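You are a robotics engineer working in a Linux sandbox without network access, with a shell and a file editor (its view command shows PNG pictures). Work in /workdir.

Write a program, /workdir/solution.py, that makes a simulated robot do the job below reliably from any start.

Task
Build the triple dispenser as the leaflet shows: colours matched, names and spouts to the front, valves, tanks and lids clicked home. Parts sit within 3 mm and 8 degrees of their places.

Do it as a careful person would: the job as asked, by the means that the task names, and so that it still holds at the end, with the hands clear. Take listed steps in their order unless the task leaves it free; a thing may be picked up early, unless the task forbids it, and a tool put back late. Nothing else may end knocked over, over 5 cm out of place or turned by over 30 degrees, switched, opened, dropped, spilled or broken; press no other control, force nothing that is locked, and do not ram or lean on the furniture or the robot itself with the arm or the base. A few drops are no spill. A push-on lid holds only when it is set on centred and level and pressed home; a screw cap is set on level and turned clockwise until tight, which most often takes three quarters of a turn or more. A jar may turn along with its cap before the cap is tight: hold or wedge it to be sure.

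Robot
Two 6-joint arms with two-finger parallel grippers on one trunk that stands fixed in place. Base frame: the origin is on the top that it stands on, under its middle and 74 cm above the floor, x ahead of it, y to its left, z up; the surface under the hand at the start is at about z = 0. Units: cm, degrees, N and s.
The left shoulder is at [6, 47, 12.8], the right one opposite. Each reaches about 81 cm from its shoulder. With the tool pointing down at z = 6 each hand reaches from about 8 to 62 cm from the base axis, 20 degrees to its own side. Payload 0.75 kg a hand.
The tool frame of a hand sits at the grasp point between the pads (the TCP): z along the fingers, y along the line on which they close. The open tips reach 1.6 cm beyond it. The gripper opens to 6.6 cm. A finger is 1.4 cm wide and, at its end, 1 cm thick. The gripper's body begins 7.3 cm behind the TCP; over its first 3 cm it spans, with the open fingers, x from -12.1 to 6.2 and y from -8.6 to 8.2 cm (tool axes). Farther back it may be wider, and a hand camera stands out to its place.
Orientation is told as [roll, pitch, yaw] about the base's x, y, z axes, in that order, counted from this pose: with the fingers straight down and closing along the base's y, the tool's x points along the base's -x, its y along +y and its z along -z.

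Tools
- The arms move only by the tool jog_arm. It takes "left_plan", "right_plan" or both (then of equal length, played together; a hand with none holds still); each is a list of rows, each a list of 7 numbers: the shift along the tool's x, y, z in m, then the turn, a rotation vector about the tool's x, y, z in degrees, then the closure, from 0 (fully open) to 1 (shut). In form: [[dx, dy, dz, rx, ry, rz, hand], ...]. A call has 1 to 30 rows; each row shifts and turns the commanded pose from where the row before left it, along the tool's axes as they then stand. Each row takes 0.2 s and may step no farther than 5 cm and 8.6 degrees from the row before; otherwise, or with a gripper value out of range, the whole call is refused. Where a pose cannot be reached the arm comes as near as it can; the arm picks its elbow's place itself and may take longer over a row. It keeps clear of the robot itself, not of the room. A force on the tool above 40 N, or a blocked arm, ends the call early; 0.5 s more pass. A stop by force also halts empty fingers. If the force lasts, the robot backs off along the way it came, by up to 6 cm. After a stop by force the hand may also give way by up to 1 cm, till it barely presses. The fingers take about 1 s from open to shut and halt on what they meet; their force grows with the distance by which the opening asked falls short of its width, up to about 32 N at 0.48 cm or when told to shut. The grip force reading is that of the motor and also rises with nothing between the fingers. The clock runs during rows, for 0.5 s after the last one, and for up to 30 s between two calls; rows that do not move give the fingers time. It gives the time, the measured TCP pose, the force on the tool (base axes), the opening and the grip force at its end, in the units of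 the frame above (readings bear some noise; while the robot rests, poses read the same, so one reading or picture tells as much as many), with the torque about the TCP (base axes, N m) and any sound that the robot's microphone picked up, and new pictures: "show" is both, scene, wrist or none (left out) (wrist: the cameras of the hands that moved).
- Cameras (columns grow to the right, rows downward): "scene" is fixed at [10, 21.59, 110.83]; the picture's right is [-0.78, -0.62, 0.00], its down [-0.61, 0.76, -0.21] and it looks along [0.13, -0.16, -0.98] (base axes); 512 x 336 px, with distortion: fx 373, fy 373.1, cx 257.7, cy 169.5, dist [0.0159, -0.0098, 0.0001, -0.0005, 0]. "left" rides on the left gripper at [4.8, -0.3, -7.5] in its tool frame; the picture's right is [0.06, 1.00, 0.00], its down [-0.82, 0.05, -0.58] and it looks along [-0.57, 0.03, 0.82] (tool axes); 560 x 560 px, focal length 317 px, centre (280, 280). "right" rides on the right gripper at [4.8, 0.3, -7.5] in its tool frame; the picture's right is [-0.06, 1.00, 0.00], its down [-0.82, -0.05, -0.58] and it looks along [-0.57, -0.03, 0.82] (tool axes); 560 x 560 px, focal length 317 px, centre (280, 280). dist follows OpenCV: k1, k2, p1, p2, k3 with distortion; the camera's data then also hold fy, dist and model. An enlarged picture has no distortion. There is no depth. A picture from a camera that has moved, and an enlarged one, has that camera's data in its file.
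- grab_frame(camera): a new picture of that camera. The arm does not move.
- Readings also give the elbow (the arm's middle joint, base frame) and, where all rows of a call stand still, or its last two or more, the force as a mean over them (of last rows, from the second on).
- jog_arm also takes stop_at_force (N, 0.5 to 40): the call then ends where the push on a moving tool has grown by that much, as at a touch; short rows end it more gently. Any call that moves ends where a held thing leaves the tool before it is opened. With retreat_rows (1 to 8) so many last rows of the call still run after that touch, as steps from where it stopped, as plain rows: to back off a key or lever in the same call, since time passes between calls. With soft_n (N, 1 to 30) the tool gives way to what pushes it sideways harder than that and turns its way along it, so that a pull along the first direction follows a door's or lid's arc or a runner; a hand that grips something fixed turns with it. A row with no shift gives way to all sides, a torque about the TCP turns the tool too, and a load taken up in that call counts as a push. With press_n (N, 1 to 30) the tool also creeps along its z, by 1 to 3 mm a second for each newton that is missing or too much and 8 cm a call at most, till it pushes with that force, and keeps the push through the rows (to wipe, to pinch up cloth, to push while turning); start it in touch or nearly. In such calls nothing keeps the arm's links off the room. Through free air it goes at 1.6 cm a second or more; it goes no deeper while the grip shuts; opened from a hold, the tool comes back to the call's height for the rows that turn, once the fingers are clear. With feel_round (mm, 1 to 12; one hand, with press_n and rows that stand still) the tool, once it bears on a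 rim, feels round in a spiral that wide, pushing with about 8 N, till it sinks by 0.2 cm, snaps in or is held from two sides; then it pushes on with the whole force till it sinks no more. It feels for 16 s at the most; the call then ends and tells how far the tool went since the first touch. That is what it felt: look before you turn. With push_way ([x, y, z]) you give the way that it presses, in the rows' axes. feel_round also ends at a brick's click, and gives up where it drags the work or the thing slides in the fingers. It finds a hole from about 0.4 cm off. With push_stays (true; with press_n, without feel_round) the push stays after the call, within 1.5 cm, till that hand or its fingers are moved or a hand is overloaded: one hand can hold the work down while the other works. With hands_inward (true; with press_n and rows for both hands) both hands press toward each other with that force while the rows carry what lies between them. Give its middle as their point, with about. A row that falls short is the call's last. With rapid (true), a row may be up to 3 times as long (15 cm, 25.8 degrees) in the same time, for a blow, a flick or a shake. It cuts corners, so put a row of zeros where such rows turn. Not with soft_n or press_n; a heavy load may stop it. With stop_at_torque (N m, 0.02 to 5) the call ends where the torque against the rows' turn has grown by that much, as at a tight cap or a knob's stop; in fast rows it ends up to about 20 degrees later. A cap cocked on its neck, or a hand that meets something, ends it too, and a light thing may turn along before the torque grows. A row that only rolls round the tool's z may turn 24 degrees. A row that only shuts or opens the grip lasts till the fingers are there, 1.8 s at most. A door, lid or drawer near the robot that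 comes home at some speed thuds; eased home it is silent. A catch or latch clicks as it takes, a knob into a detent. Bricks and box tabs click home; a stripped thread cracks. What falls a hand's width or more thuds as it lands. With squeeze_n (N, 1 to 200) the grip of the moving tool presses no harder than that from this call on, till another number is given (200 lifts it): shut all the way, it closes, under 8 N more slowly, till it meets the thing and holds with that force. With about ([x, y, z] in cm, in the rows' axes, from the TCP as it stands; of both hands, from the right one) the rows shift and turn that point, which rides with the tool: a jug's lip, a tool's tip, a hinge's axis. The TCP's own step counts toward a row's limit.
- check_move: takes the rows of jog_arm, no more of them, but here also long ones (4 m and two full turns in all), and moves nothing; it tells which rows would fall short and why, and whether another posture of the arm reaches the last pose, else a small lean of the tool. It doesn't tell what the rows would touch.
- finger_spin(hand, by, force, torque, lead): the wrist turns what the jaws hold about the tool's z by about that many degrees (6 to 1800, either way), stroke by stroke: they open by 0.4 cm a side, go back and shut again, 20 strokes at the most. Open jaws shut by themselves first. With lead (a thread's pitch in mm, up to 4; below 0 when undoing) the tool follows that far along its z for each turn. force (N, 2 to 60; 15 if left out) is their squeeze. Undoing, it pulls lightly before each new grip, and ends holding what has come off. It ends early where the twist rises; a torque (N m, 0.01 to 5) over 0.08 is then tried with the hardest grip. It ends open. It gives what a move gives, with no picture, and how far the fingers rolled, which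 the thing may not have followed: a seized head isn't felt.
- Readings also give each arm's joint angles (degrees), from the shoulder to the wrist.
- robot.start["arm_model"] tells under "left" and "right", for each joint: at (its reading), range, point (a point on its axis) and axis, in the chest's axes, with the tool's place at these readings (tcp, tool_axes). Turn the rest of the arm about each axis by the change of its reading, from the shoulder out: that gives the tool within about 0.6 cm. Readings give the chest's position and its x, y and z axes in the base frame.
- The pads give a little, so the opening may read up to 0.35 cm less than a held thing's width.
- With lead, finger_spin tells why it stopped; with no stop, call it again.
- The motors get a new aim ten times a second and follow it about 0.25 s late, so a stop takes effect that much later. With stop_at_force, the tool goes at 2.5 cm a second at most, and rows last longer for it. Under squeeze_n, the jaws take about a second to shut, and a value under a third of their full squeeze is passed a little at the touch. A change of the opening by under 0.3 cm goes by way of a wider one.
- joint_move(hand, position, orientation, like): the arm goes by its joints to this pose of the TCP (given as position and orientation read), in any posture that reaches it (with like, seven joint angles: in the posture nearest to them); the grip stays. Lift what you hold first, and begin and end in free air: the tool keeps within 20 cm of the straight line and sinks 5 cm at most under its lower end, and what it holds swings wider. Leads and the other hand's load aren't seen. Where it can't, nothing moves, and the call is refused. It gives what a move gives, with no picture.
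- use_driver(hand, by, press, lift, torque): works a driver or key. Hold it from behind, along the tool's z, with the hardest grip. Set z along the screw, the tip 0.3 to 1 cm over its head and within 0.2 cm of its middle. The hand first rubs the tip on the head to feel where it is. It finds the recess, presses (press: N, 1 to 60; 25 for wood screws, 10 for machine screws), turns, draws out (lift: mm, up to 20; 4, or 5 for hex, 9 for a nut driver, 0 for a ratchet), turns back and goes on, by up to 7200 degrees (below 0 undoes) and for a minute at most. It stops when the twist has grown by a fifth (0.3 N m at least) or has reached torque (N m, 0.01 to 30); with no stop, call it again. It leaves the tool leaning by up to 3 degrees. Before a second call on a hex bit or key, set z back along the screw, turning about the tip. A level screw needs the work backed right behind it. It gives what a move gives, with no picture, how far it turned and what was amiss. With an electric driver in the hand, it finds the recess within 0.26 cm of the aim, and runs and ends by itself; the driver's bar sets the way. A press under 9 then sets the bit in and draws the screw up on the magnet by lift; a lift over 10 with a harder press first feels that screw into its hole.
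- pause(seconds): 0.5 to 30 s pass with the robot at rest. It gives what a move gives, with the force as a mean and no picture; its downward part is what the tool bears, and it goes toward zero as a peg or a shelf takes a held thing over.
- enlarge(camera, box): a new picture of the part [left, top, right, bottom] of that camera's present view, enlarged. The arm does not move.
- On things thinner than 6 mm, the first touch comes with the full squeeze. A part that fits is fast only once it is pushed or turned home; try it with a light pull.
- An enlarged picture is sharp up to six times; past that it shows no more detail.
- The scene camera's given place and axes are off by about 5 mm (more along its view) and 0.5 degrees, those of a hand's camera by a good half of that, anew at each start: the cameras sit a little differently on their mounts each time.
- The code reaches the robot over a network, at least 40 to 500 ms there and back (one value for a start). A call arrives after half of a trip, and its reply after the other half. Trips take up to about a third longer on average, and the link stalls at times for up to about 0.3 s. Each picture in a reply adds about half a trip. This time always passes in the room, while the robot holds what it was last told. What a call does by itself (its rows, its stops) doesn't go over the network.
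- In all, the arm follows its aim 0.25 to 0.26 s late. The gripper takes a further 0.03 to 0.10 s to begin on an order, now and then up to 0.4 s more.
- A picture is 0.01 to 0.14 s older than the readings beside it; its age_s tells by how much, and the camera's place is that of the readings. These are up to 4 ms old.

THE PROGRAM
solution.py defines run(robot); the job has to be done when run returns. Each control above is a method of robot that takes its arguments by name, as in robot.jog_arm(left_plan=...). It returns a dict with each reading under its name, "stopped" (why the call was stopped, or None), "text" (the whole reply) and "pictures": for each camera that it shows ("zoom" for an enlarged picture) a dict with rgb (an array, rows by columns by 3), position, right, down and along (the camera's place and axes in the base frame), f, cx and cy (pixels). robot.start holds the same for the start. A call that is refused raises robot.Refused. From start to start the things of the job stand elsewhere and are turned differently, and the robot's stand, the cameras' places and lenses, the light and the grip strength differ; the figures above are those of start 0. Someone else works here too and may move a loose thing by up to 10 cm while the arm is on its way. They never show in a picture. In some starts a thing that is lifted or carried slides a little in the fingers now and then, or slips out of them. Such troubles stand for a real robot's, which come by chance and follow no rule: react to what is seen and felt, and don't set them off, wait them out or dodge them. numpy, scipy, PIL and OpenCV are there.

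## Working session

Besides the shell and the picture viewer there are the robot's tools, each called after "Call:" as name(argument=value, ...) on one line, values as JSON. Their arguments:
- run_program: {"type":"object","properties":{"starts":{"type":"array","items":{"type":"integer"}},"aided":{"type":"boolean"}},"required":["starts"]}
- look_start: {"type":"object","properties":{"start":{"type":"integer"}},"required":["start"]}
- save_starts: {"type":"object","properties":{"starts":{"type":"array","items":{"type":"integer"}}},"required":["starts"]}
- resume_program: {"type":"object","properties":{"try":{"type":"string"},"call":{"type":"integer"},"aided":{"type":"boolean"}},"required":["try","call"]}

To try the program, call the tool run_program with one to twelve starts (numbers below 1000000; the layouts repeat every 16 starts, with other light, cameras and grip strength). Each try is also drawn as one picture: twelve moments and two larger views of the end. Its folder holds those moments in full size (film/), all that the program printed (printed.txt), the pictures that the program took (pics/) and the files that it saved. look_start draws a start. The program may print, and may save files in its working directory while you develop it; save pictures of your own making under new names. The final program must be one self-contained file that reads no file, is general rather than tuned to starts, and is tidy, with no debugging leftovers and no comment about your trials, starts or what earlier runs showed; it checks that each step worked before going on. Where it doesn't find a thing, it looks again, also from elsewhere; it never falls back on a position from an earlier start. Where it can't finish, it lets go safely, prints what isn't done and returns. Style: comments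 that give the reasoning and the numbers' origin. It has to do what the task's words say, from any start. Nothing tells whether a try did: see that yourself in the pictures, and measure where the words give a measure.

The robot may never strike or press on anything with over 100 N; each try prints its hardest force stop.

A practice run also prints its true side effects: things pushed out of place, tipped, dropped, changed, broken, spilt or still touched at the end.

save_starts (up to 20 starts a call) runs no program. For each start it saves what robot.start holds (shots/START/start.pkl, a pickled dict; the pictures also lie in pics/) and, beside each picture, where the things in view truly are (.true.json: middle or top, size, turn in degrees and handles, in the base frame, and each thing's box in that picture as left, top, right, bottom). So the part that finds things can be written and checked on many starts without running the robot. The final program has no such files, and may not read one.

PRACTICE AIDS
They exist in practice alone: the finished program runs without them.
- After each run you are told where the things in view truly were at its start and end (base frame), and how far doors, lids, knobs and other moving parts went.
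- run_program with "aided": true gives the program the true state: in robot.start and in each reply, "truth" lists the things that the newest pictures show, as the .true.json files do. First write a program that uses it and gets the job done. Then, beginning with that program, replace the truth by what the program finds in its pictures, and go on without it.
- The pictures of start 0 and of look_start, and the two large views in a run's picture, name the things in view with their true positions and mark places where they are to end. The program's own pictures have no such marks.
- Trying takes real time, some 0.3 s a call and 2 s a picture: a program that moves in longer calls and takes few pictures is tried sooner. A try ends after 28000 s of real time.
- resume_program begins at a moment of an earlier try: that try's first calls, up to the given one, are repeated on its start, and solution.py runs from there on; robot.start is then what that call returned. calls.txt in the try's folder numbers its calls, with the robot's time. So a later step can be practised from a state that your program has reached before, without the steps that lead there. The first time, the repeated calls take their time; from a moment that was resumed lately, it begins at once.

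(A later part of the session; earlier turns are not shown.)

Call:
run_program(starts=[0,1,2,3,4,5,9,12], aided=true)

```text
start 0: the program ran to its end; ended at 318 s after 165 calls; force stops 0; side effects: none; picture: runs/032_start0/film.png
truly, at the start (base frame, cm): name plate middle [15.7, -16.6, 1.2], turned 131.0 degrees; rubber seal middle [16.5, 18.6, 0.5], turned 110.0 degrees; strainer middle [23.8, 10.5, 1.5], turned 38.0 degrees; name plate middle [49.2, -20.2, 1.2], turned -143.0 degrees; rubber seal middle [49.0, 7.9, 0.5], turned -74.0 degrees; strainer middle [49.9, -0.7, 1.5], turned -83.0 degrees; name plate middle [52.6, -6.6, 1.2], turned -10.0 degrees; rubber seal middle [32.6, 40.7, 0.5], turned -85.0 degrees; strainer middle [38.5, -18.6, 1.5], turned -115.0 degrees; dosing valve middle [31.1, 49.5, 2.6], turned 72.0 degrees; dispenser tank middle [40.4, 32.2, 4.0], turned -92.0 degrees; tank lid middle [38.9, -28.6, 1.2], turned 55.0 degrees; dosing valve middle [30.9, 30.4, 2.6], turned -95.0 degrees; dispenser tank middle [51.8, 42.2, 4.0], turned -171.0 degrees; tank lid middle [41.2, -9.5, 1.2], turned -82.0 degrees; dosing valve middle [40.6, 40.3, 2.6], turned -96.0 degrees
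truly, at the end (base frame, cm): name plate middle [27.3, 18.5, 1.8], turned -90.0 degrees; rubber seal middle [16.5, 18.6, 0.5], turned 110.0 degrees; strainer middle [23.8, 10.5, 1.5], turned 38.0 degrees; name plate middle [49.2, -20.2, 1.2], turned -143.0 degrees; rubber seal middle [49.0, 7.9, 0.5], turned -74.0 degrees; strainer middle [49.9, -0.7, 1.5], turned -83.0 degrees; name plate middle [50.2, -15.6, 1.2], turned 1.0 degrees; rubber seal middle [32.6, 40.7, 0.5], turned -85.0 degrees; strainer middle [38.5, -18.6, 1.5], turned -115.0 degrees; dosing valve middle [31.1, 49.5, 2.6], turned 72.0 degrees; dispenser tank middle [40.4, 32.2, 4.0], turned -92.0 degrees; tank lid middle [38.9, -28.6, 1.2], turned 55.0 degrees; dosing valve middle [30.9, 30.4, 2.6], turned -95.0 degrees; dispenser tank middle [51.8, 42.2, 4.0], turned -171.0 degrees; tank lid middle [41.2, -9.5, 1.2], turned -82.0 degrees; dosing valve middle [40.6, 40.3, 2.6], turned -96.0 degrees
base [36.29 10.14 -0.11  0.38] n 18 least 14 fronts? 2 t 101.6
Trying again: the right hand does not reach that far.
Trying again: there is no clear way.
Trying again: the orange plate is not where it was.
Trying again: no hand can bring the green plate to its place.
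Trying again: no hand can bring the green plate to its place.
Trying again: no hand can bring the green plate to its place.
Trying again: no hand can bring the green plate to its place.
Giving up: no hand can bring the green plate to its place.
Not done: green plate, orange plate, blue valve, green valve, orange valve, blue seal, green seal, orange seal, blue tank, green tank, orange tank, blue strainer, green strainer, orange strainer, blue lid, green lid, orange lid.
orange plate r16 TROUBLE c112 try wedge1 try wedge1; blue plate l-24 TROUBLE c114 ; b.pla r-32; orange plate r-16 TROUBLE c158 
owed 0 cpu 68

start 1: the program ran to its end; ended at 273 s after 155 calls; force stops 0; side effects: none; picture: runs/032_start1/film.png
truly, at the start (base frame, cm): name plate middle [16.1, -18.5, 1.2], turned 119.0 degrees; rubber seal middle [39.6, 12.6, 0.5], turned 169.0 degrees; strainer middle [20.7, -26.2, 1.5], turned -81.0 degrees; name plate middle [11.8, -29.9, 1.2], turned -66.0 degrees; rubber seal middle [28.7, 42.5, 0.5], turned 70.0 degrees; strainer middle [44.3, -15.2, 1.5], turned -53.0 degrees; name plate middle [28.1, -16.0, 1.2], turned 112.0 degrees; rubber seal middle [44.1, 44.1, 0.5], turned 79.0 degrees; strainer middle [56.9, -20.2, 1.5], turned 43.0 degrees; dosing valve middle [26.4, 50.3, 2.6], turned 126.0 degrees; dispenser tank middle [40.8, 33.2, 4.0], turned -65.0 degrees; tank lid middle [46.6, -33.4, 1.2], turned -57.0 degrees; dosing valve middle [31.5, 24.4, 2.6], turned -70.0 degrees; dispenser tank middle [55.1, 39.7, 4.0], turned 177.0 degrees; tank lid middle [36.6, -16.0, 1.2], turned -91.0 degrees; dosing valve middle [21.9, 35.2, 2.6], turned -110.0 degrees
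truly, at the end (base frame, cm): name plate middle [10.7, -12.1, 1.2], turned 119.0 degrees; rubber seal middle [39.6, 12.6, 0.5], turned 169.0 degrees; strainer middle [20.7, -26.2, 1.5], turned -81.0 degrees; name plate middle [22.3, 5.0, 1.8], turned -90.0 degrees; rubber seal middle [28.7, 42.5, 0.5], turned 70.0 degrees; strainer middle [44.3, -15.2, 1.5], turned -53.0 degrees; name plate middle [22.3, -3.5, 1.8], turned -90.0 degrees; rubber seal middle [44.1, 44.1, 0.5], turned 79.0 degrees; strainer middle [56.9, -20.2, 1.5], turned 43.0 degrees; dosing valve middle [26.4, 50.3, 2.6], turned 126.0 degrees; dispenser tank middle [40.8, 33.2, 4.0], turned -65.0 degrees; tank lid middle [46.6, -33.4, 1.2], turned -57.0 degrees; dosing valve middle [31.5, 24.4, 2.6], turned -70.0 degrees; dispenser tank middle [55.1, 39.7, 4.0], turned 177.0 degrees; tank lid middle [36.6, -16.0, 1.2], turned -91.0 degrees; dosing valve middle [21.9, 35.2, 2.6], turned -110.0 degrees
base [31.37  4.91 -0.00 -0.03] n 18 least 12 fronts? 2 t 83.3
Trying again: the blue plate is not where it was.
Trying again: the right arm ended early: out of reach, approached as far as the arm can: row 19 (row 19: joint 6 at its end (1 is at the shoulder); short by 0.4 cm and 7.0 degrees).
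Trying again: there is no clear way.
Trying again: there is no clear way.
Trying again: there is no clear way.
Trying again: there is no clear way.
Trying again: there is no clear way.
Giving up: there is no clear way.
The right hand stays where it is: the right arm ended early: out of reach, approached as far as the arm can: row 1 (row 1: joint 6 at its end (1 is at the shoulder); short by 2.4 cm and 5.0 degrees).
Not done: blue plate, blue valve, green valve, orange valve, blue seal, green seal, orange seal, blue tank, green tank, orange tank, blue strainer, green strainer, orange strainer, blue lid, green lid, orange lid.
g.pla r0 x2; o.pla r0 wedge1; blue plate r-16 TROUBLE c148 
owed 0 cpu 78

start 2: the program ran to its end; ended at 688 s after 489 calls; force stops 0; side effects: none; picture: runs/032_start2/film.png
truly, at the start (base frame, cm): name plate middle [41.2, 0.3, 1.2], turned -171.0 degrees; rubber seal middle [59.2, 54.8, 0.5], turned 148.0 degrees; strainer middle [50.4, -15.4, 1.5], turned -110.0 degrees; name plate middle [16.5, -9.5, 1.2], turned 164.0 degrees; rubber seal middle [47.2, 29.0, 0.5], turned -23.0 degrees; strainer middle [44.7, -25.7, 1.5], turned -166.0 degrees; name plate middle [42.3, 5.5, 1.2], turned 2.0 degrees; strainer middle [47.7, -7.2, 1.5], turned 91.0 degrees; dosing valve middle [26.6, 56.5, 2.6], turned -108.0 degrees; dispenser tank middle [33.9, 42.4, 4.0], turned -87.0 degrees; tank lid middle [25.7, -23.2, 1.2], turned -142.0 degrees; dosing valve middle [17.6, 32.9, 2.6], turned -79.0 degrees; dispenser tank middle [48.1, 44.2, 4.0], turned -105.0 degrees; tank lid middle [26.4, -5.5, 1.2], turned -80.0 degrees; dosing valve middle [21.9, 43.6, 2.6], turned -81.0 degrees; dispenser tank middle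 [38.9, 29.5, 4.0], turned -120.0 degrees
truly, at the end (base frame, cm): name plate middle [22.3, 23.5, 1.8], turned -90.0 degrees; rubber seal middle [59.2, 54.8, 0.5], turned 148.0 degrees; strainer middle [50.4, -15.4, 1.5], turned -110.0 degrees; name plate middle [22.3, 15.0, 1.8], turned -90.0 degrees; rubber seal middle [47.2, 29.0, 0.5], turned -23.0 degrees; strainer middle [44.7, -25.7, 1.5], turned -166.0 degrees; name plate middle [22.3, 6.5, 1.8], turned -90.0 degrees; rubber seal middle [47.2, 59.6, 0.5], turned 26.0 degrees; strainer middle [47.7, -7.2, 1.5], turned 91.0 degrees; dosing valve middle [30.2, 23.5, 5.4], turned -90.0 degrees; dispenser tank middle [33.9, 42.4, 4.0], turned -87.0 degrees; tank lid middle [25.7, -23.2, 1.2], turned -142.0 degrees; dosing valve middle [30.2, 15.0, 5.4], turned -90.0 degrees; dispenser tank middle [48.1, 44.2, 4.0], turned -105.0 degrees; tank lid middle [26.4, -5.5, 1.2], turned -80.0 degrees; dosing valve middle [30.2, 6.5, 5.4], turned -90.0 degrees
base [31.74 15.24 -0.07  0.36] n 18 least 8 fronts? 1 t 87.8
Trying again: the orange plate does not go in.
Trying again: the green plate is not where it was.
Trying again: the green plate does not go in.
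Trying again: the left arm ended early: out of reach, approached as far as the arm can: row 14 (row 14: joint 6 at its end (1 is at the shoulder); short by 0.1 cm and 3.0 degrees).
Trying again: the left arm ended early: out of reach, approached as far as the arm can: row 1 (row 1: joint 6 at its end (1 is at the shoulder); short by 0.4 cm and 7.0 degrees).
Trying again: the left arm ended early: out of reach, approached as far as the arm can: row 1 (row 1: joint 6 at its end (1 is at the shoulder); short by 0.4 cm and 7.0 degrees).
Trying again: the left arm ended early: out of reach, approached as far as the arm can: row 1 (row 1: joint 6 at its end (1 is at the shoulder); short by 0.4 cm and 7.0 degrees).
Trying again: the left arm ended early: out of reach, approached as far as the arm can: row 1 (row 1: joint 6 at its end (1 is at the shoulder); short by 0.4 cm and 7.0 degrees).
Trying again: the left arm ended early: out of reach, approached as far as the arm can: row 1 (row 1: joint 6 at its end (1 is at the shoulder); short by 0.4 cm and 7.0 degrees).
Trying again: the left arm ended early: out of reach, approached as far as the arm can: row 1 (row 1: joint 6 at its end (1 is at the shoulder); short by 0.4 cm and 7.0 degrees).
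Giving up: the left arm ended early: out of reach, approached as far as the arm can: row 1 (row 1: joint 6 at its end (1 is at the shoulder); short by 0.5 cm and 7.0 degrees).
The left hand stays where it is: the left arm ended early: out of reach, approached as far as the arm can: row 1 (row 1: joint 6 at its end (1 is at the shoulder); short by 0.2 cm and 7.0 degrees).
Not done: blue seal, green seal, orange seal, blue tank, green tank, orange tank, blue strainer, green strainer, orange strainer, blue lid, green lid, orange lid.
orange plate l0 TROUBLE c167 try wedge0 try wedge0 try wedge0 try wedge1 try wedge0 try wedge0; o.pla l-8; green plate l0 TROUBLE c199 ; b.pla l16; green plate l16 TROUBLE c360 try wedge0 try wedge0 try wedge0 try wedge0 try wedge0 try wedge1; g.pla l24; b.val l0 snap; o.val l0 snap; g.val l0 snap
owed 0 cpu 99

start 3: the program ran to its end; ended at 215 s after 129 calls; force stops 0; side effects: none; picture: runs/032_start3/film.png
truly, at the start (base frame, cm): name plate middle [25.9, -28.7, 1.2], turned 62.0 degrees; strainer middle [20.1, 6.1, 1.5], turned -56.0 degrees; name plate middle [51.5, -9.8, 1.2], turned 132.0 degrees; rubber seal middle [37.2, 27.1, 0.5], turned 146.0 degrees; strainer middle [46.7, 18.3, 1.5], turned -60.0 degrees; name plate middle [51.8, -3.0, 1.2], turned -152.0 degrees; rubber seal middle [38.0, 34.9, 0.5], turned 89.0 degrees; strainer middle [56.8, -18.5, 1.5], turned 5.0 degrees; dosing valve middle [19.6, 38.5, 2.6], turned -64.0 degrees; dispenser tank middle [47.5, 38.3, 4.0], turned -104.0 degrees; tank lid middle [43.1, -30.0, 1.2], turned 62.0 degrees; dosing valve middle [28.7, 29.0, 2.6], turned -72.0 degrees; dispenser tank middle [34.8, 54.8, 4.0], turned -98.0 degrees; tank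 lid middle [43.9, -4.4, 1.2], turned -117.0 degrees; dosing valve middle [36.1, 41.7, 2.6], turned -74.0 degrees; dispenser tank middle [45.2, 26.7, 4.0], turned -104.0 degrees
truly, at the end (base frame, cm): name plate middle [27.2, 18.5, 1.8], turned -90.0 degrees; rubber seal middle [53.4, 49.4, 0.5], turned 150.0 degrees; strainer middle [20.1, 6.1, 1.5], turned -56.0 degrees; name plate middle [51.5, -9.8, 1.2], turned 132.0 degrees; rubber seal middle [37.2, 27.1, 0.5], turned 146.0 degrees; strainer middle [46.7, 18.3, 1.5], turned -60.0 degrees; name plate middle [27.3, 1.5, 1.8], turned -90.0 degrees; rubber seal middle [38.0, 34.9, 0.5], turned 89.0 degrees; strainer middle [56.8, -18.5, 1.5], turned 5.0 degrees; dosing valve middle [19.6, 38.5, 2.6], turned -64.0 degrees; dispenser tank middle [47.5, 38.3, 4.0], turned -104.0 degrees; tank lid middle [43.1, -30.0, 1.2], turned 62.0 degrees; dosing valve middle [28.7, 29.0, 2.6], turned -72.0 degrees; dispenser tank middle [34.8, 54.8, 4.0], turned -98.0 degrees; tank lid middle [43.9, -4.4, 1.2], turned -117.0 degrees; dosing valve middle [36.1, 41.7, 2.6], turned -74.0 degrees
base [36.83  9.76  0.04 -0.38] n 18 least 17 fronts? 0 t 87.4
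Trying again: no hand can bring the green plate to its place.
Trying again: no hand can bring the green plate to its place.
Trying again: no hand can bring the green plate to its place.
Trying again: no hand can bring the green plate to its place.
Trying again: no hand can bring the green plate to its place.
Trying again: no hand can bring the green plate to its place.
Trying again: no hand can bring the green plate to its place.
Giving up: no hand can bring the green plate to its place.
Not done: green plate, blue valve, green valve, orange valve, blue seal, green seal, orange seal, blue tank, green tank, orange tank, blue strainer, green strainer, orange strainer, blue lid, green lid, orange lid.
o.pla r-16; b.pla r0 relay; b.pla l0
owed 0 cpu 57

start 4: the program ran to its end; ended at 1155 s after 737 calls; force stops 0; side effects: none; picture: runs/032_start4/film.png
truly, at the start (base frame, cm): name plate middle [32.7, -19.8, 1.2], turned 107.0 degrees; rubber seal middle [33.3, 56.7, 0.5], turned 90.0 degrees; strainer middle [22.1, -27.9, 1.5], turned -103.0 degrees; name plate middle [19.8, -14.7, 1.2], turned -59.0 degrees; rubber seal middle [18.3, 8.4, 0.5], turned 143.0 degrees; strainer middle [53.4, -28.7, 1.5], turned -129.0 degrees; name plate middle [46.2, -7.8, 1.2], turned -81.0 degrees; rubber seal middle [44.7, 24.4, 0.5], turned -62.0 degrees; strainer middle [49.9, 8.5, 1.5], turned -125.0 degrees; dosing valve middle [22.1, 50.5, 2.6], turned -78.0 degrees; dispenser tank middle [42.4, 39.6, 4.0], turned -62.0 degrees; tank lid middle [40.8, -30.7, 1.2], turned 103.0 degrees; dosing valve middle [21.3, 26.7, 2.6], turned -96.0 degrees; dispenser tank middle [47.5, 51.0, 4.0], turned -162.0 degrees; tank lid middle [29.5, -11.2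, 1.2], turned -14.0 degrees; dosing valve middle [29.7, 37.5, 2.6], turned -121.0 degrees
truly, at the end (base frame, cm): name plate middle [27.3, 10.0, 1.8], turned -90.0 degrees; rubber seal middle [36.5, 1.5, 6.9], turned 164.0 degrees; name plate middle [27.3, 1.6, 1.8], turned -90.0 degrees; dosing valve middle [35.2, 18.5, 5.4], turned -90.0 degrees; dispenser tank middle [36.5, 18.5, 10.4], turned -99.0 degrees; tank lid middle [36.5, 18.5, 14.8], turned -158.0 degrees; dosing valve middle [35.2, 10.0, 5.4], turned -90.0 degrees; dispenser tank middle [36.5, 10.0, 10.4], turned 155.0 degrees; tank lid middle [36.5, 10.0, 14.8], turned -14.0 degrees; dosing valve middle [35.2, 1.5, 5.4], turned -90.0 degrees; dispenser tank middle [36.5, 1.5, 10.4], turned 52.0 degrees; tank lid middle [36.5, 1.5, 14.8], turned -114.0 degrees
base [36.91  9.62 -0.08 -0.09] n 18 least 15 fronts? 1 t 91.9
Trying again: the right hand met something on its way down.
The dispenser is built.
orange plate r0 TROUBLE c67 ; o.pla r-8; g.pla r-16; b.pla r-40; b.val l0 snap; g.val l0 snap; o.val l0 snap; sea l0; sea l0; sea l0; b.tan l0 | TOPt snap pop PINCHv snap; g.tan l0 | TOPt snap; o.tan l-8 | TOPt snap, pop PINCHv snap; str l-8 pop | PINCHv snap; str r-16 pop | PINCHv snap; str r-32; o.lid r-16 | TOPl snap, pop PINCHv snap; b.lid r0 relay; b.lid l0 | TOPl snap pop PINCHv snap; g.lid l-24 | TOPl snap
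owed 0 cpu 141

start 5: the program ran to its end; ended at 228 s after 125 calls; force stops 0; side effects: none; picture: runs/032_start5/film.png
truly, at the start (base frame, cm): name plate middle [14.1, -26.2, 1.2], turned -143.0 degrees; rubber seal middle [17.3, 15.7, 0.5], turned -140.0 degrees; strainer middle [17.5, -2.9, 1.5], turned -115.0 degrees; name plate middle [45.7, -29.6, 1.2], turned -103.0 degrees; rubber seal middle [50.7, 24.9, 0.5], turned -133.0 degrees; strainer middle [51.9, -5.5, 1.5], turned 165.0 degrees; name plate middle [54.3, -13.4, 1.2], turned 102.0 degrees; rubber seal middle [19.4, 24.3, 0.5], turned 120.0 degrees; strainer middle [60.3, -12.2, 1.5], turned -9.0 degrees; dosing valve middle [19.7, 40.0, 2.6], turned -124.0 degrees; dispenser tank middle [45.4, 39.7, 4.0], turned -64.0 degrees; tank lid middle [29.3, -22.6, 1.2], turned 87.0 degrees; dosing valve middle [30.4, 30.7, 2.6], turned -94.0 degrees; dispenser tank middle [51.0, 51.0, 4.0], turned -111.0 degrees; tank lid middle [32.2, -13.1, 1.2], turned -77.0 degrees; dosing valve middle [32.5, 44.5, 2.6], turned 21.0 degrees
truly, at the end (base frame, cm): name plate middle [27.3, 18.5, 1.8], turned -90.0 degrees; rubber seal middle [17.3, 15.7, 0.5], turned -140.0 degrees; strainer middle [17.5, -2.9, 1.5], turned -115.0 degrees; name plate middle [27.3, 10.0, 1.8], turned -90.0 degrees; rubber seal middle [50.7, 24.9, 0.5], turned -133.0 degrees; strainer middle [51.9, -5.5, 1.5], turned 165.0 degrees; name plate middle [54.3, -13.4, 1.2], turned 102.0 degrees; rubber seal middle [19.4, 24.3, 0.5], turned 120.0 degrees; strainer middle [60.3, -12.2, 1.5], turned -9.0 degrees; dosing valve middle [19.7, 40.0, 2.6], turned -124.0 degrees; dispenser tank middle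 [45.4, 39.7, 4.0], turned -64.0 degrees; tank lid middle [29.3, -22.6, 1.2], turned 87.0 degrees; dosing valve middle [30.4, 30.7, 2.6], turned -94.0 degrees; dispenser tank middle [51.0, 51.0, 4.0], turned -111.0 degrees; tank lid middle [32.2, -13.1, 1.2], turned -77.0 degrees; dosing valve middle [32.5, 44.5, 2.6], turned 21.0 degrees
base [36.21 10.13 -0.06  0.77] n 18 least 16 fronts? 0 t 91.6
Trying again: no hand can bring the orange plate to its place.
Trying again: no hand can bring the orange plate to its place.
Trying again: no hand can bring the orange plate to its place.
Trying again: no hand can bring the orange plate to its place.
Trying again: no hand can bring the orange plate to its place.
Trying again: no hand can bring the orange plate to its place.
Trying again: no hand can bring the orange plate to its place.
Giving up: no hand can bring the orange plate to its place.
Not done: orange plate, blue valve, green valve, orange valve, blue seal, green seal, orange seal, blue tank, green tank, orange tank, blue strainer, green strainer, orange strainer, blue lid, green lid, orange lid.
g.pla r-16; b.pla r0 relay; b.pla l0
owed 0 cpu 52

start 9: the program ran to its end; ended at 358 s after 222 calls; force stops 0; side effects: none; picture: runs/032_start9/film.png
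truly, at the start (base frame, cm): name plate middle [12.8, -19.1, 1.2], turned 150.0 degrees; rubber seal middle [25.1, 43.2, 0.5], turned -89.0 degrees; strainer middle [23.0, -6.3, 1.5], turned 94.0 degrees; name plate middle [14.9, 11.2, 1.2], turned 158.0 degrees; rubber seal middle [37.8, 20.8, 0.5], turned -171.0 degrees; strainer middle [25.0, -24.3, 1.5], turned 62.0 degrees; name plate middle [51.0, -26.4, 1.2], turned 9.0 degrees; rubber seal middle [53.1, 44.7, 0.5], turned -74.0 degrees; strainer middle [42.0, 10.0, 1.5], turned -102.0 degrees; dosing valve middle [28.5, 54.3, 2.6], turned 157.0 degrees; dispenser tank middle [52.1, 38.6, 4.0], turned -4.0 degrees; tank lid middle [41.5, -30.6, 1.2], turned -176.0 degrees; dosing valve middle [17.6, 36.0, 2.6], turned -80.0 degrees; dispenser tank middle [40.4, 49.9, 4.0], turned -109.0 degrees; tank lid middle [41.0, -4.8, 1.2], turned -107.0 degrees; dosing valve middle [28.2, 36.2, 2.6], turned -57.0 degrees
truly, at the end (base frame, cm): name plate middle [22.3, 23.5, 1.8], turned -90.0 degrees; rubber seal middle [25.1, 43.2, 0.5], turned -89.0 degrees; strainer middle [23.0, -6.3, 1.5], turned 94.0 degrees; name plate middle [22.3, 15.0, 1.8], turned -90.0 degrees; rubber seal middle [37.8, 20.8, 0.5], turned -171.0 degrees; strainer middle [25.0, -24.3, 1.5], turned 62.0 degrees; name plate middle [22.3, 6.5, 1.8], turned -90.0 degrees; rubber seal middle [53.1, 44.7, 0.5], turned -74.0 degrees; strainer middle [42.0, 10.0, 1.5], turned -102.0 degrees; dosing valve middle [28.5, 54.3, 2.6], turned 157.0 degrees; dispenser tank middle [52.1, 38.6, 4.0], turned -4.0 degrees; tank lid middle [41.5, -30.6, 1.2], turned -176.0 degrees; dosing valve middle [17.6, 36.0, 2.6], turned -80.0 degrees; dispenser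 tank middle [40.4, 49.9, 4.0], turned -109.0 degrees; tank lid middle [41.0, -4.8, 1.2], turned -107.0 degrees; dosing valve middle [30.2, 6.5, 5.4], turned -90.0 degrees
base [31.65 15.06 -0.11  0.00] n 18 least 16 fronts? 0 t 98.5
Trying again: the left arm ended early: out of reach, approached as far as the arm can: row 7 (row 7: joint 6 at its end (1 is at the shoulder); short by 0.1 cm and 8.0 degrees).
Trying again: the left arm ended early: out of reach, approached as far as the arm can: row 1 (row 1: joint 6 at its end (1 is at the shoulder); short by 0.7 cm and 7.0 degrees).
Trying again: the left arm ended early: out of reach, approached as far as the arm can: row 1 (row 1: joint 6 at its end (1 is at the shoulder); short by 0.7 cm and 7.0 degrees).
Trying again: the left arm ended early: out of reach, approached as far as the arm can: row 1 (row 1: joint 6 at its end (1 is at the shoulder); short by 0.6 cm and 6.0 degrees).
Trying again: the left arm ended early: out of reach, approached as far as the arm can: row 1 (row 1: joint 6 at its end (1 is at the shoulder); short by 0.1 cm and 7.0 degrees).
Trying again: the left arm ended early: out of reach, approached as far as the arm can: row 1 (row 1: joint 6 at its end (1 is at the shoulder); short by 0.2 cm and 7.0 degrees).
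Trying again: the left arm ended early: out of reach, approached as far as the arm can: row 1 (row 1: joint 6 at its end (1 is at the shoulder); short by 0.6 cm and 7.0 degrees).
Giving up: the left arm ended early: out of reach, approached as far as the arm can: row 1 (row 1: joint 6 at its end (1 is at the shoulder); short by 0.7 cm and 7.0 degrees).
The left hand stays where it is: the left arm ended early: out of reach, approached as far as the arm can: row 1 (row 1: joint 6 at its end (1 is at the shoulder); short by 0.4 cm and 7.0 degrees).
Not done: blue valve, green valve, blue seal, green seal, orange seal, blue tank, green tank, orange tank, blue strainer, green strainer, orange strainer, blue lid, green lid, orange lid.
o.pla r0; g.pla l0; b.pla r0 relay; b.pla l0; o.val l0 snap; blue valve l0 TROUBLE c202 ; green valve l0 TROUBLE c205 ; green valve l8 TROUBLE c209 ; green valve l-8 TROUBLE c211 ; blue valve l8 TROUBLE c214 ; blue valve l-8 TROUBLE c216 ; green valve l16 TROUBLE c218 ; green valve l0 TROUBLE c220 
owed 0 cpu 67

start 12: the program ran to its end; ended at 1281 s after 918 calls; force stops 0; side effects: none; picture: runs/032_start12/film.png
truly, at the start (base frame, cm): name plate middle [17.5, 3.0, 1.2], turned -28.0 degrees; rubber seal middle [25.0, 48.5, 0.5], turned 35.0 degrees; strainer middle [50.3, 24.6, 1.5], turned -146.0 degrees; name plate middle [54.1, -11.5, 1.2], turned -109.0 degrees; rubber seal middle [43.5, 23.2, 0.5], turned -110.0 degrees; strainer middle [45.4, 1.8, 1.5], turned -66.0 degrees; name plate middle [23.6, -10.6, 1.2], turned -144.0 degrees; rubber seal middle [21.0, 21.3, 0.5], turned -178.0 degrees; strainer middle [35.1, -21.1, 1.5], turned -72.0 degrees; dosing valve middle [21.7, 37.0,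 2.6], turned -4.0 degrees; dispenser tank middle [57.3, 36.2, 4.0], turned -86.0 degrees; tank lid middle [50.7, -29.9, 1.2], turned -25.0 degrees; dosing valve middle [30.9, 30.5, 2.6], turned -103.0 degrees; dispenser tank middle [54.5, 47.3, 4.0], turned -63.0 degrees; tank lid middle [31.9, -9.7, 1.2], turned -67.0 degrees; dosing valve middle [30.3, 39.6, 2.6], turned -79.0 degrees
truly, at the end (base frame, cm): name plate middle [27.3, 18.5, 1.8], turned -90.0 degrees; name plate middle [27.3, 10.0, 1.8], turned -90.0 degrees; rubber seal middle [36.5, 1.5, 6.9], turned 168.0 degrees; strainer middle [36.5, 10.0, 14.1], turned -105.0 degrees; name plate middle [27.3, 1.5, 1.8], turned -90.0 degrees; dosing valve middle [35.2, 18.5, 5.4], turned -90.0 degrees; dispenser tank middle [36.5, 18.5, 10.4], turned -140.0 degrees; tank lid middle [36.5, 18.5, 14.8], turned 73.0 degrees; dosing valve middle [35.2, 10.0, 5.4], turned -90.0 degrees; dispenser tank middle [36.5, 10.0, 10.4], turned -123.0 degrees; tank lid middle [36.5, 10.0, 14.8], turned -88.0 degrees; dosing valve middle [35.2, 1.5, 5.4], turned -90.0 degrees; dispenser tank middle [36.5, 1.5, 10.4], turned -162.0 degrees; tank lid middle [36.5, 1.5, 14.8], turned -122.0 degrees
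base [36.58  9.77 -0.05 -0.48] n 18 least 20 fronts? 0 t 86.5
Trying again: there is no room for the hand at the blue valve.
Going on: there is no clear way.
Going on: no hand reaches the green tank.
Going on: the right arm ended early: out of reach, approached as far as the arm can: row 1 (row 1: the arm can't take that pose from this posture; short by 0.0 cm and 3.0 degrees).
The dispenser is built.
o.pla r0 sought; g.pla r-16; b.pla l0; g.val l0 snap; o.val l0 snap; blue valve l0 TROUBLE c186 ; b.val l-16 snap; sea l0; sea l0; sea l0; g.tan l0 | TOPt snap, pop PINCHv snap; b.tan l0 | TOPt snap; o.tan l-8 | TOPt snap; str l0; str r-16; str r-40 pop | PINCHv PINCHt PINCHv PINCHv PINCHt pop PINCHv snap PINCHt pop PINCHv snap PINCHt pop PINCHv snap PINCHt pop PINCHv snap PINCHt pop PINCHv snap OWED; g.lid l-24 wedge1 | TOPl snap OWED; o.lid r-16 | TOPl snap, pop PINCHv snap OWED; b.lid r0 relay; b.lid l0 | TOPl snap OWED | PINCHv snap
owed 0 cpu 165
```

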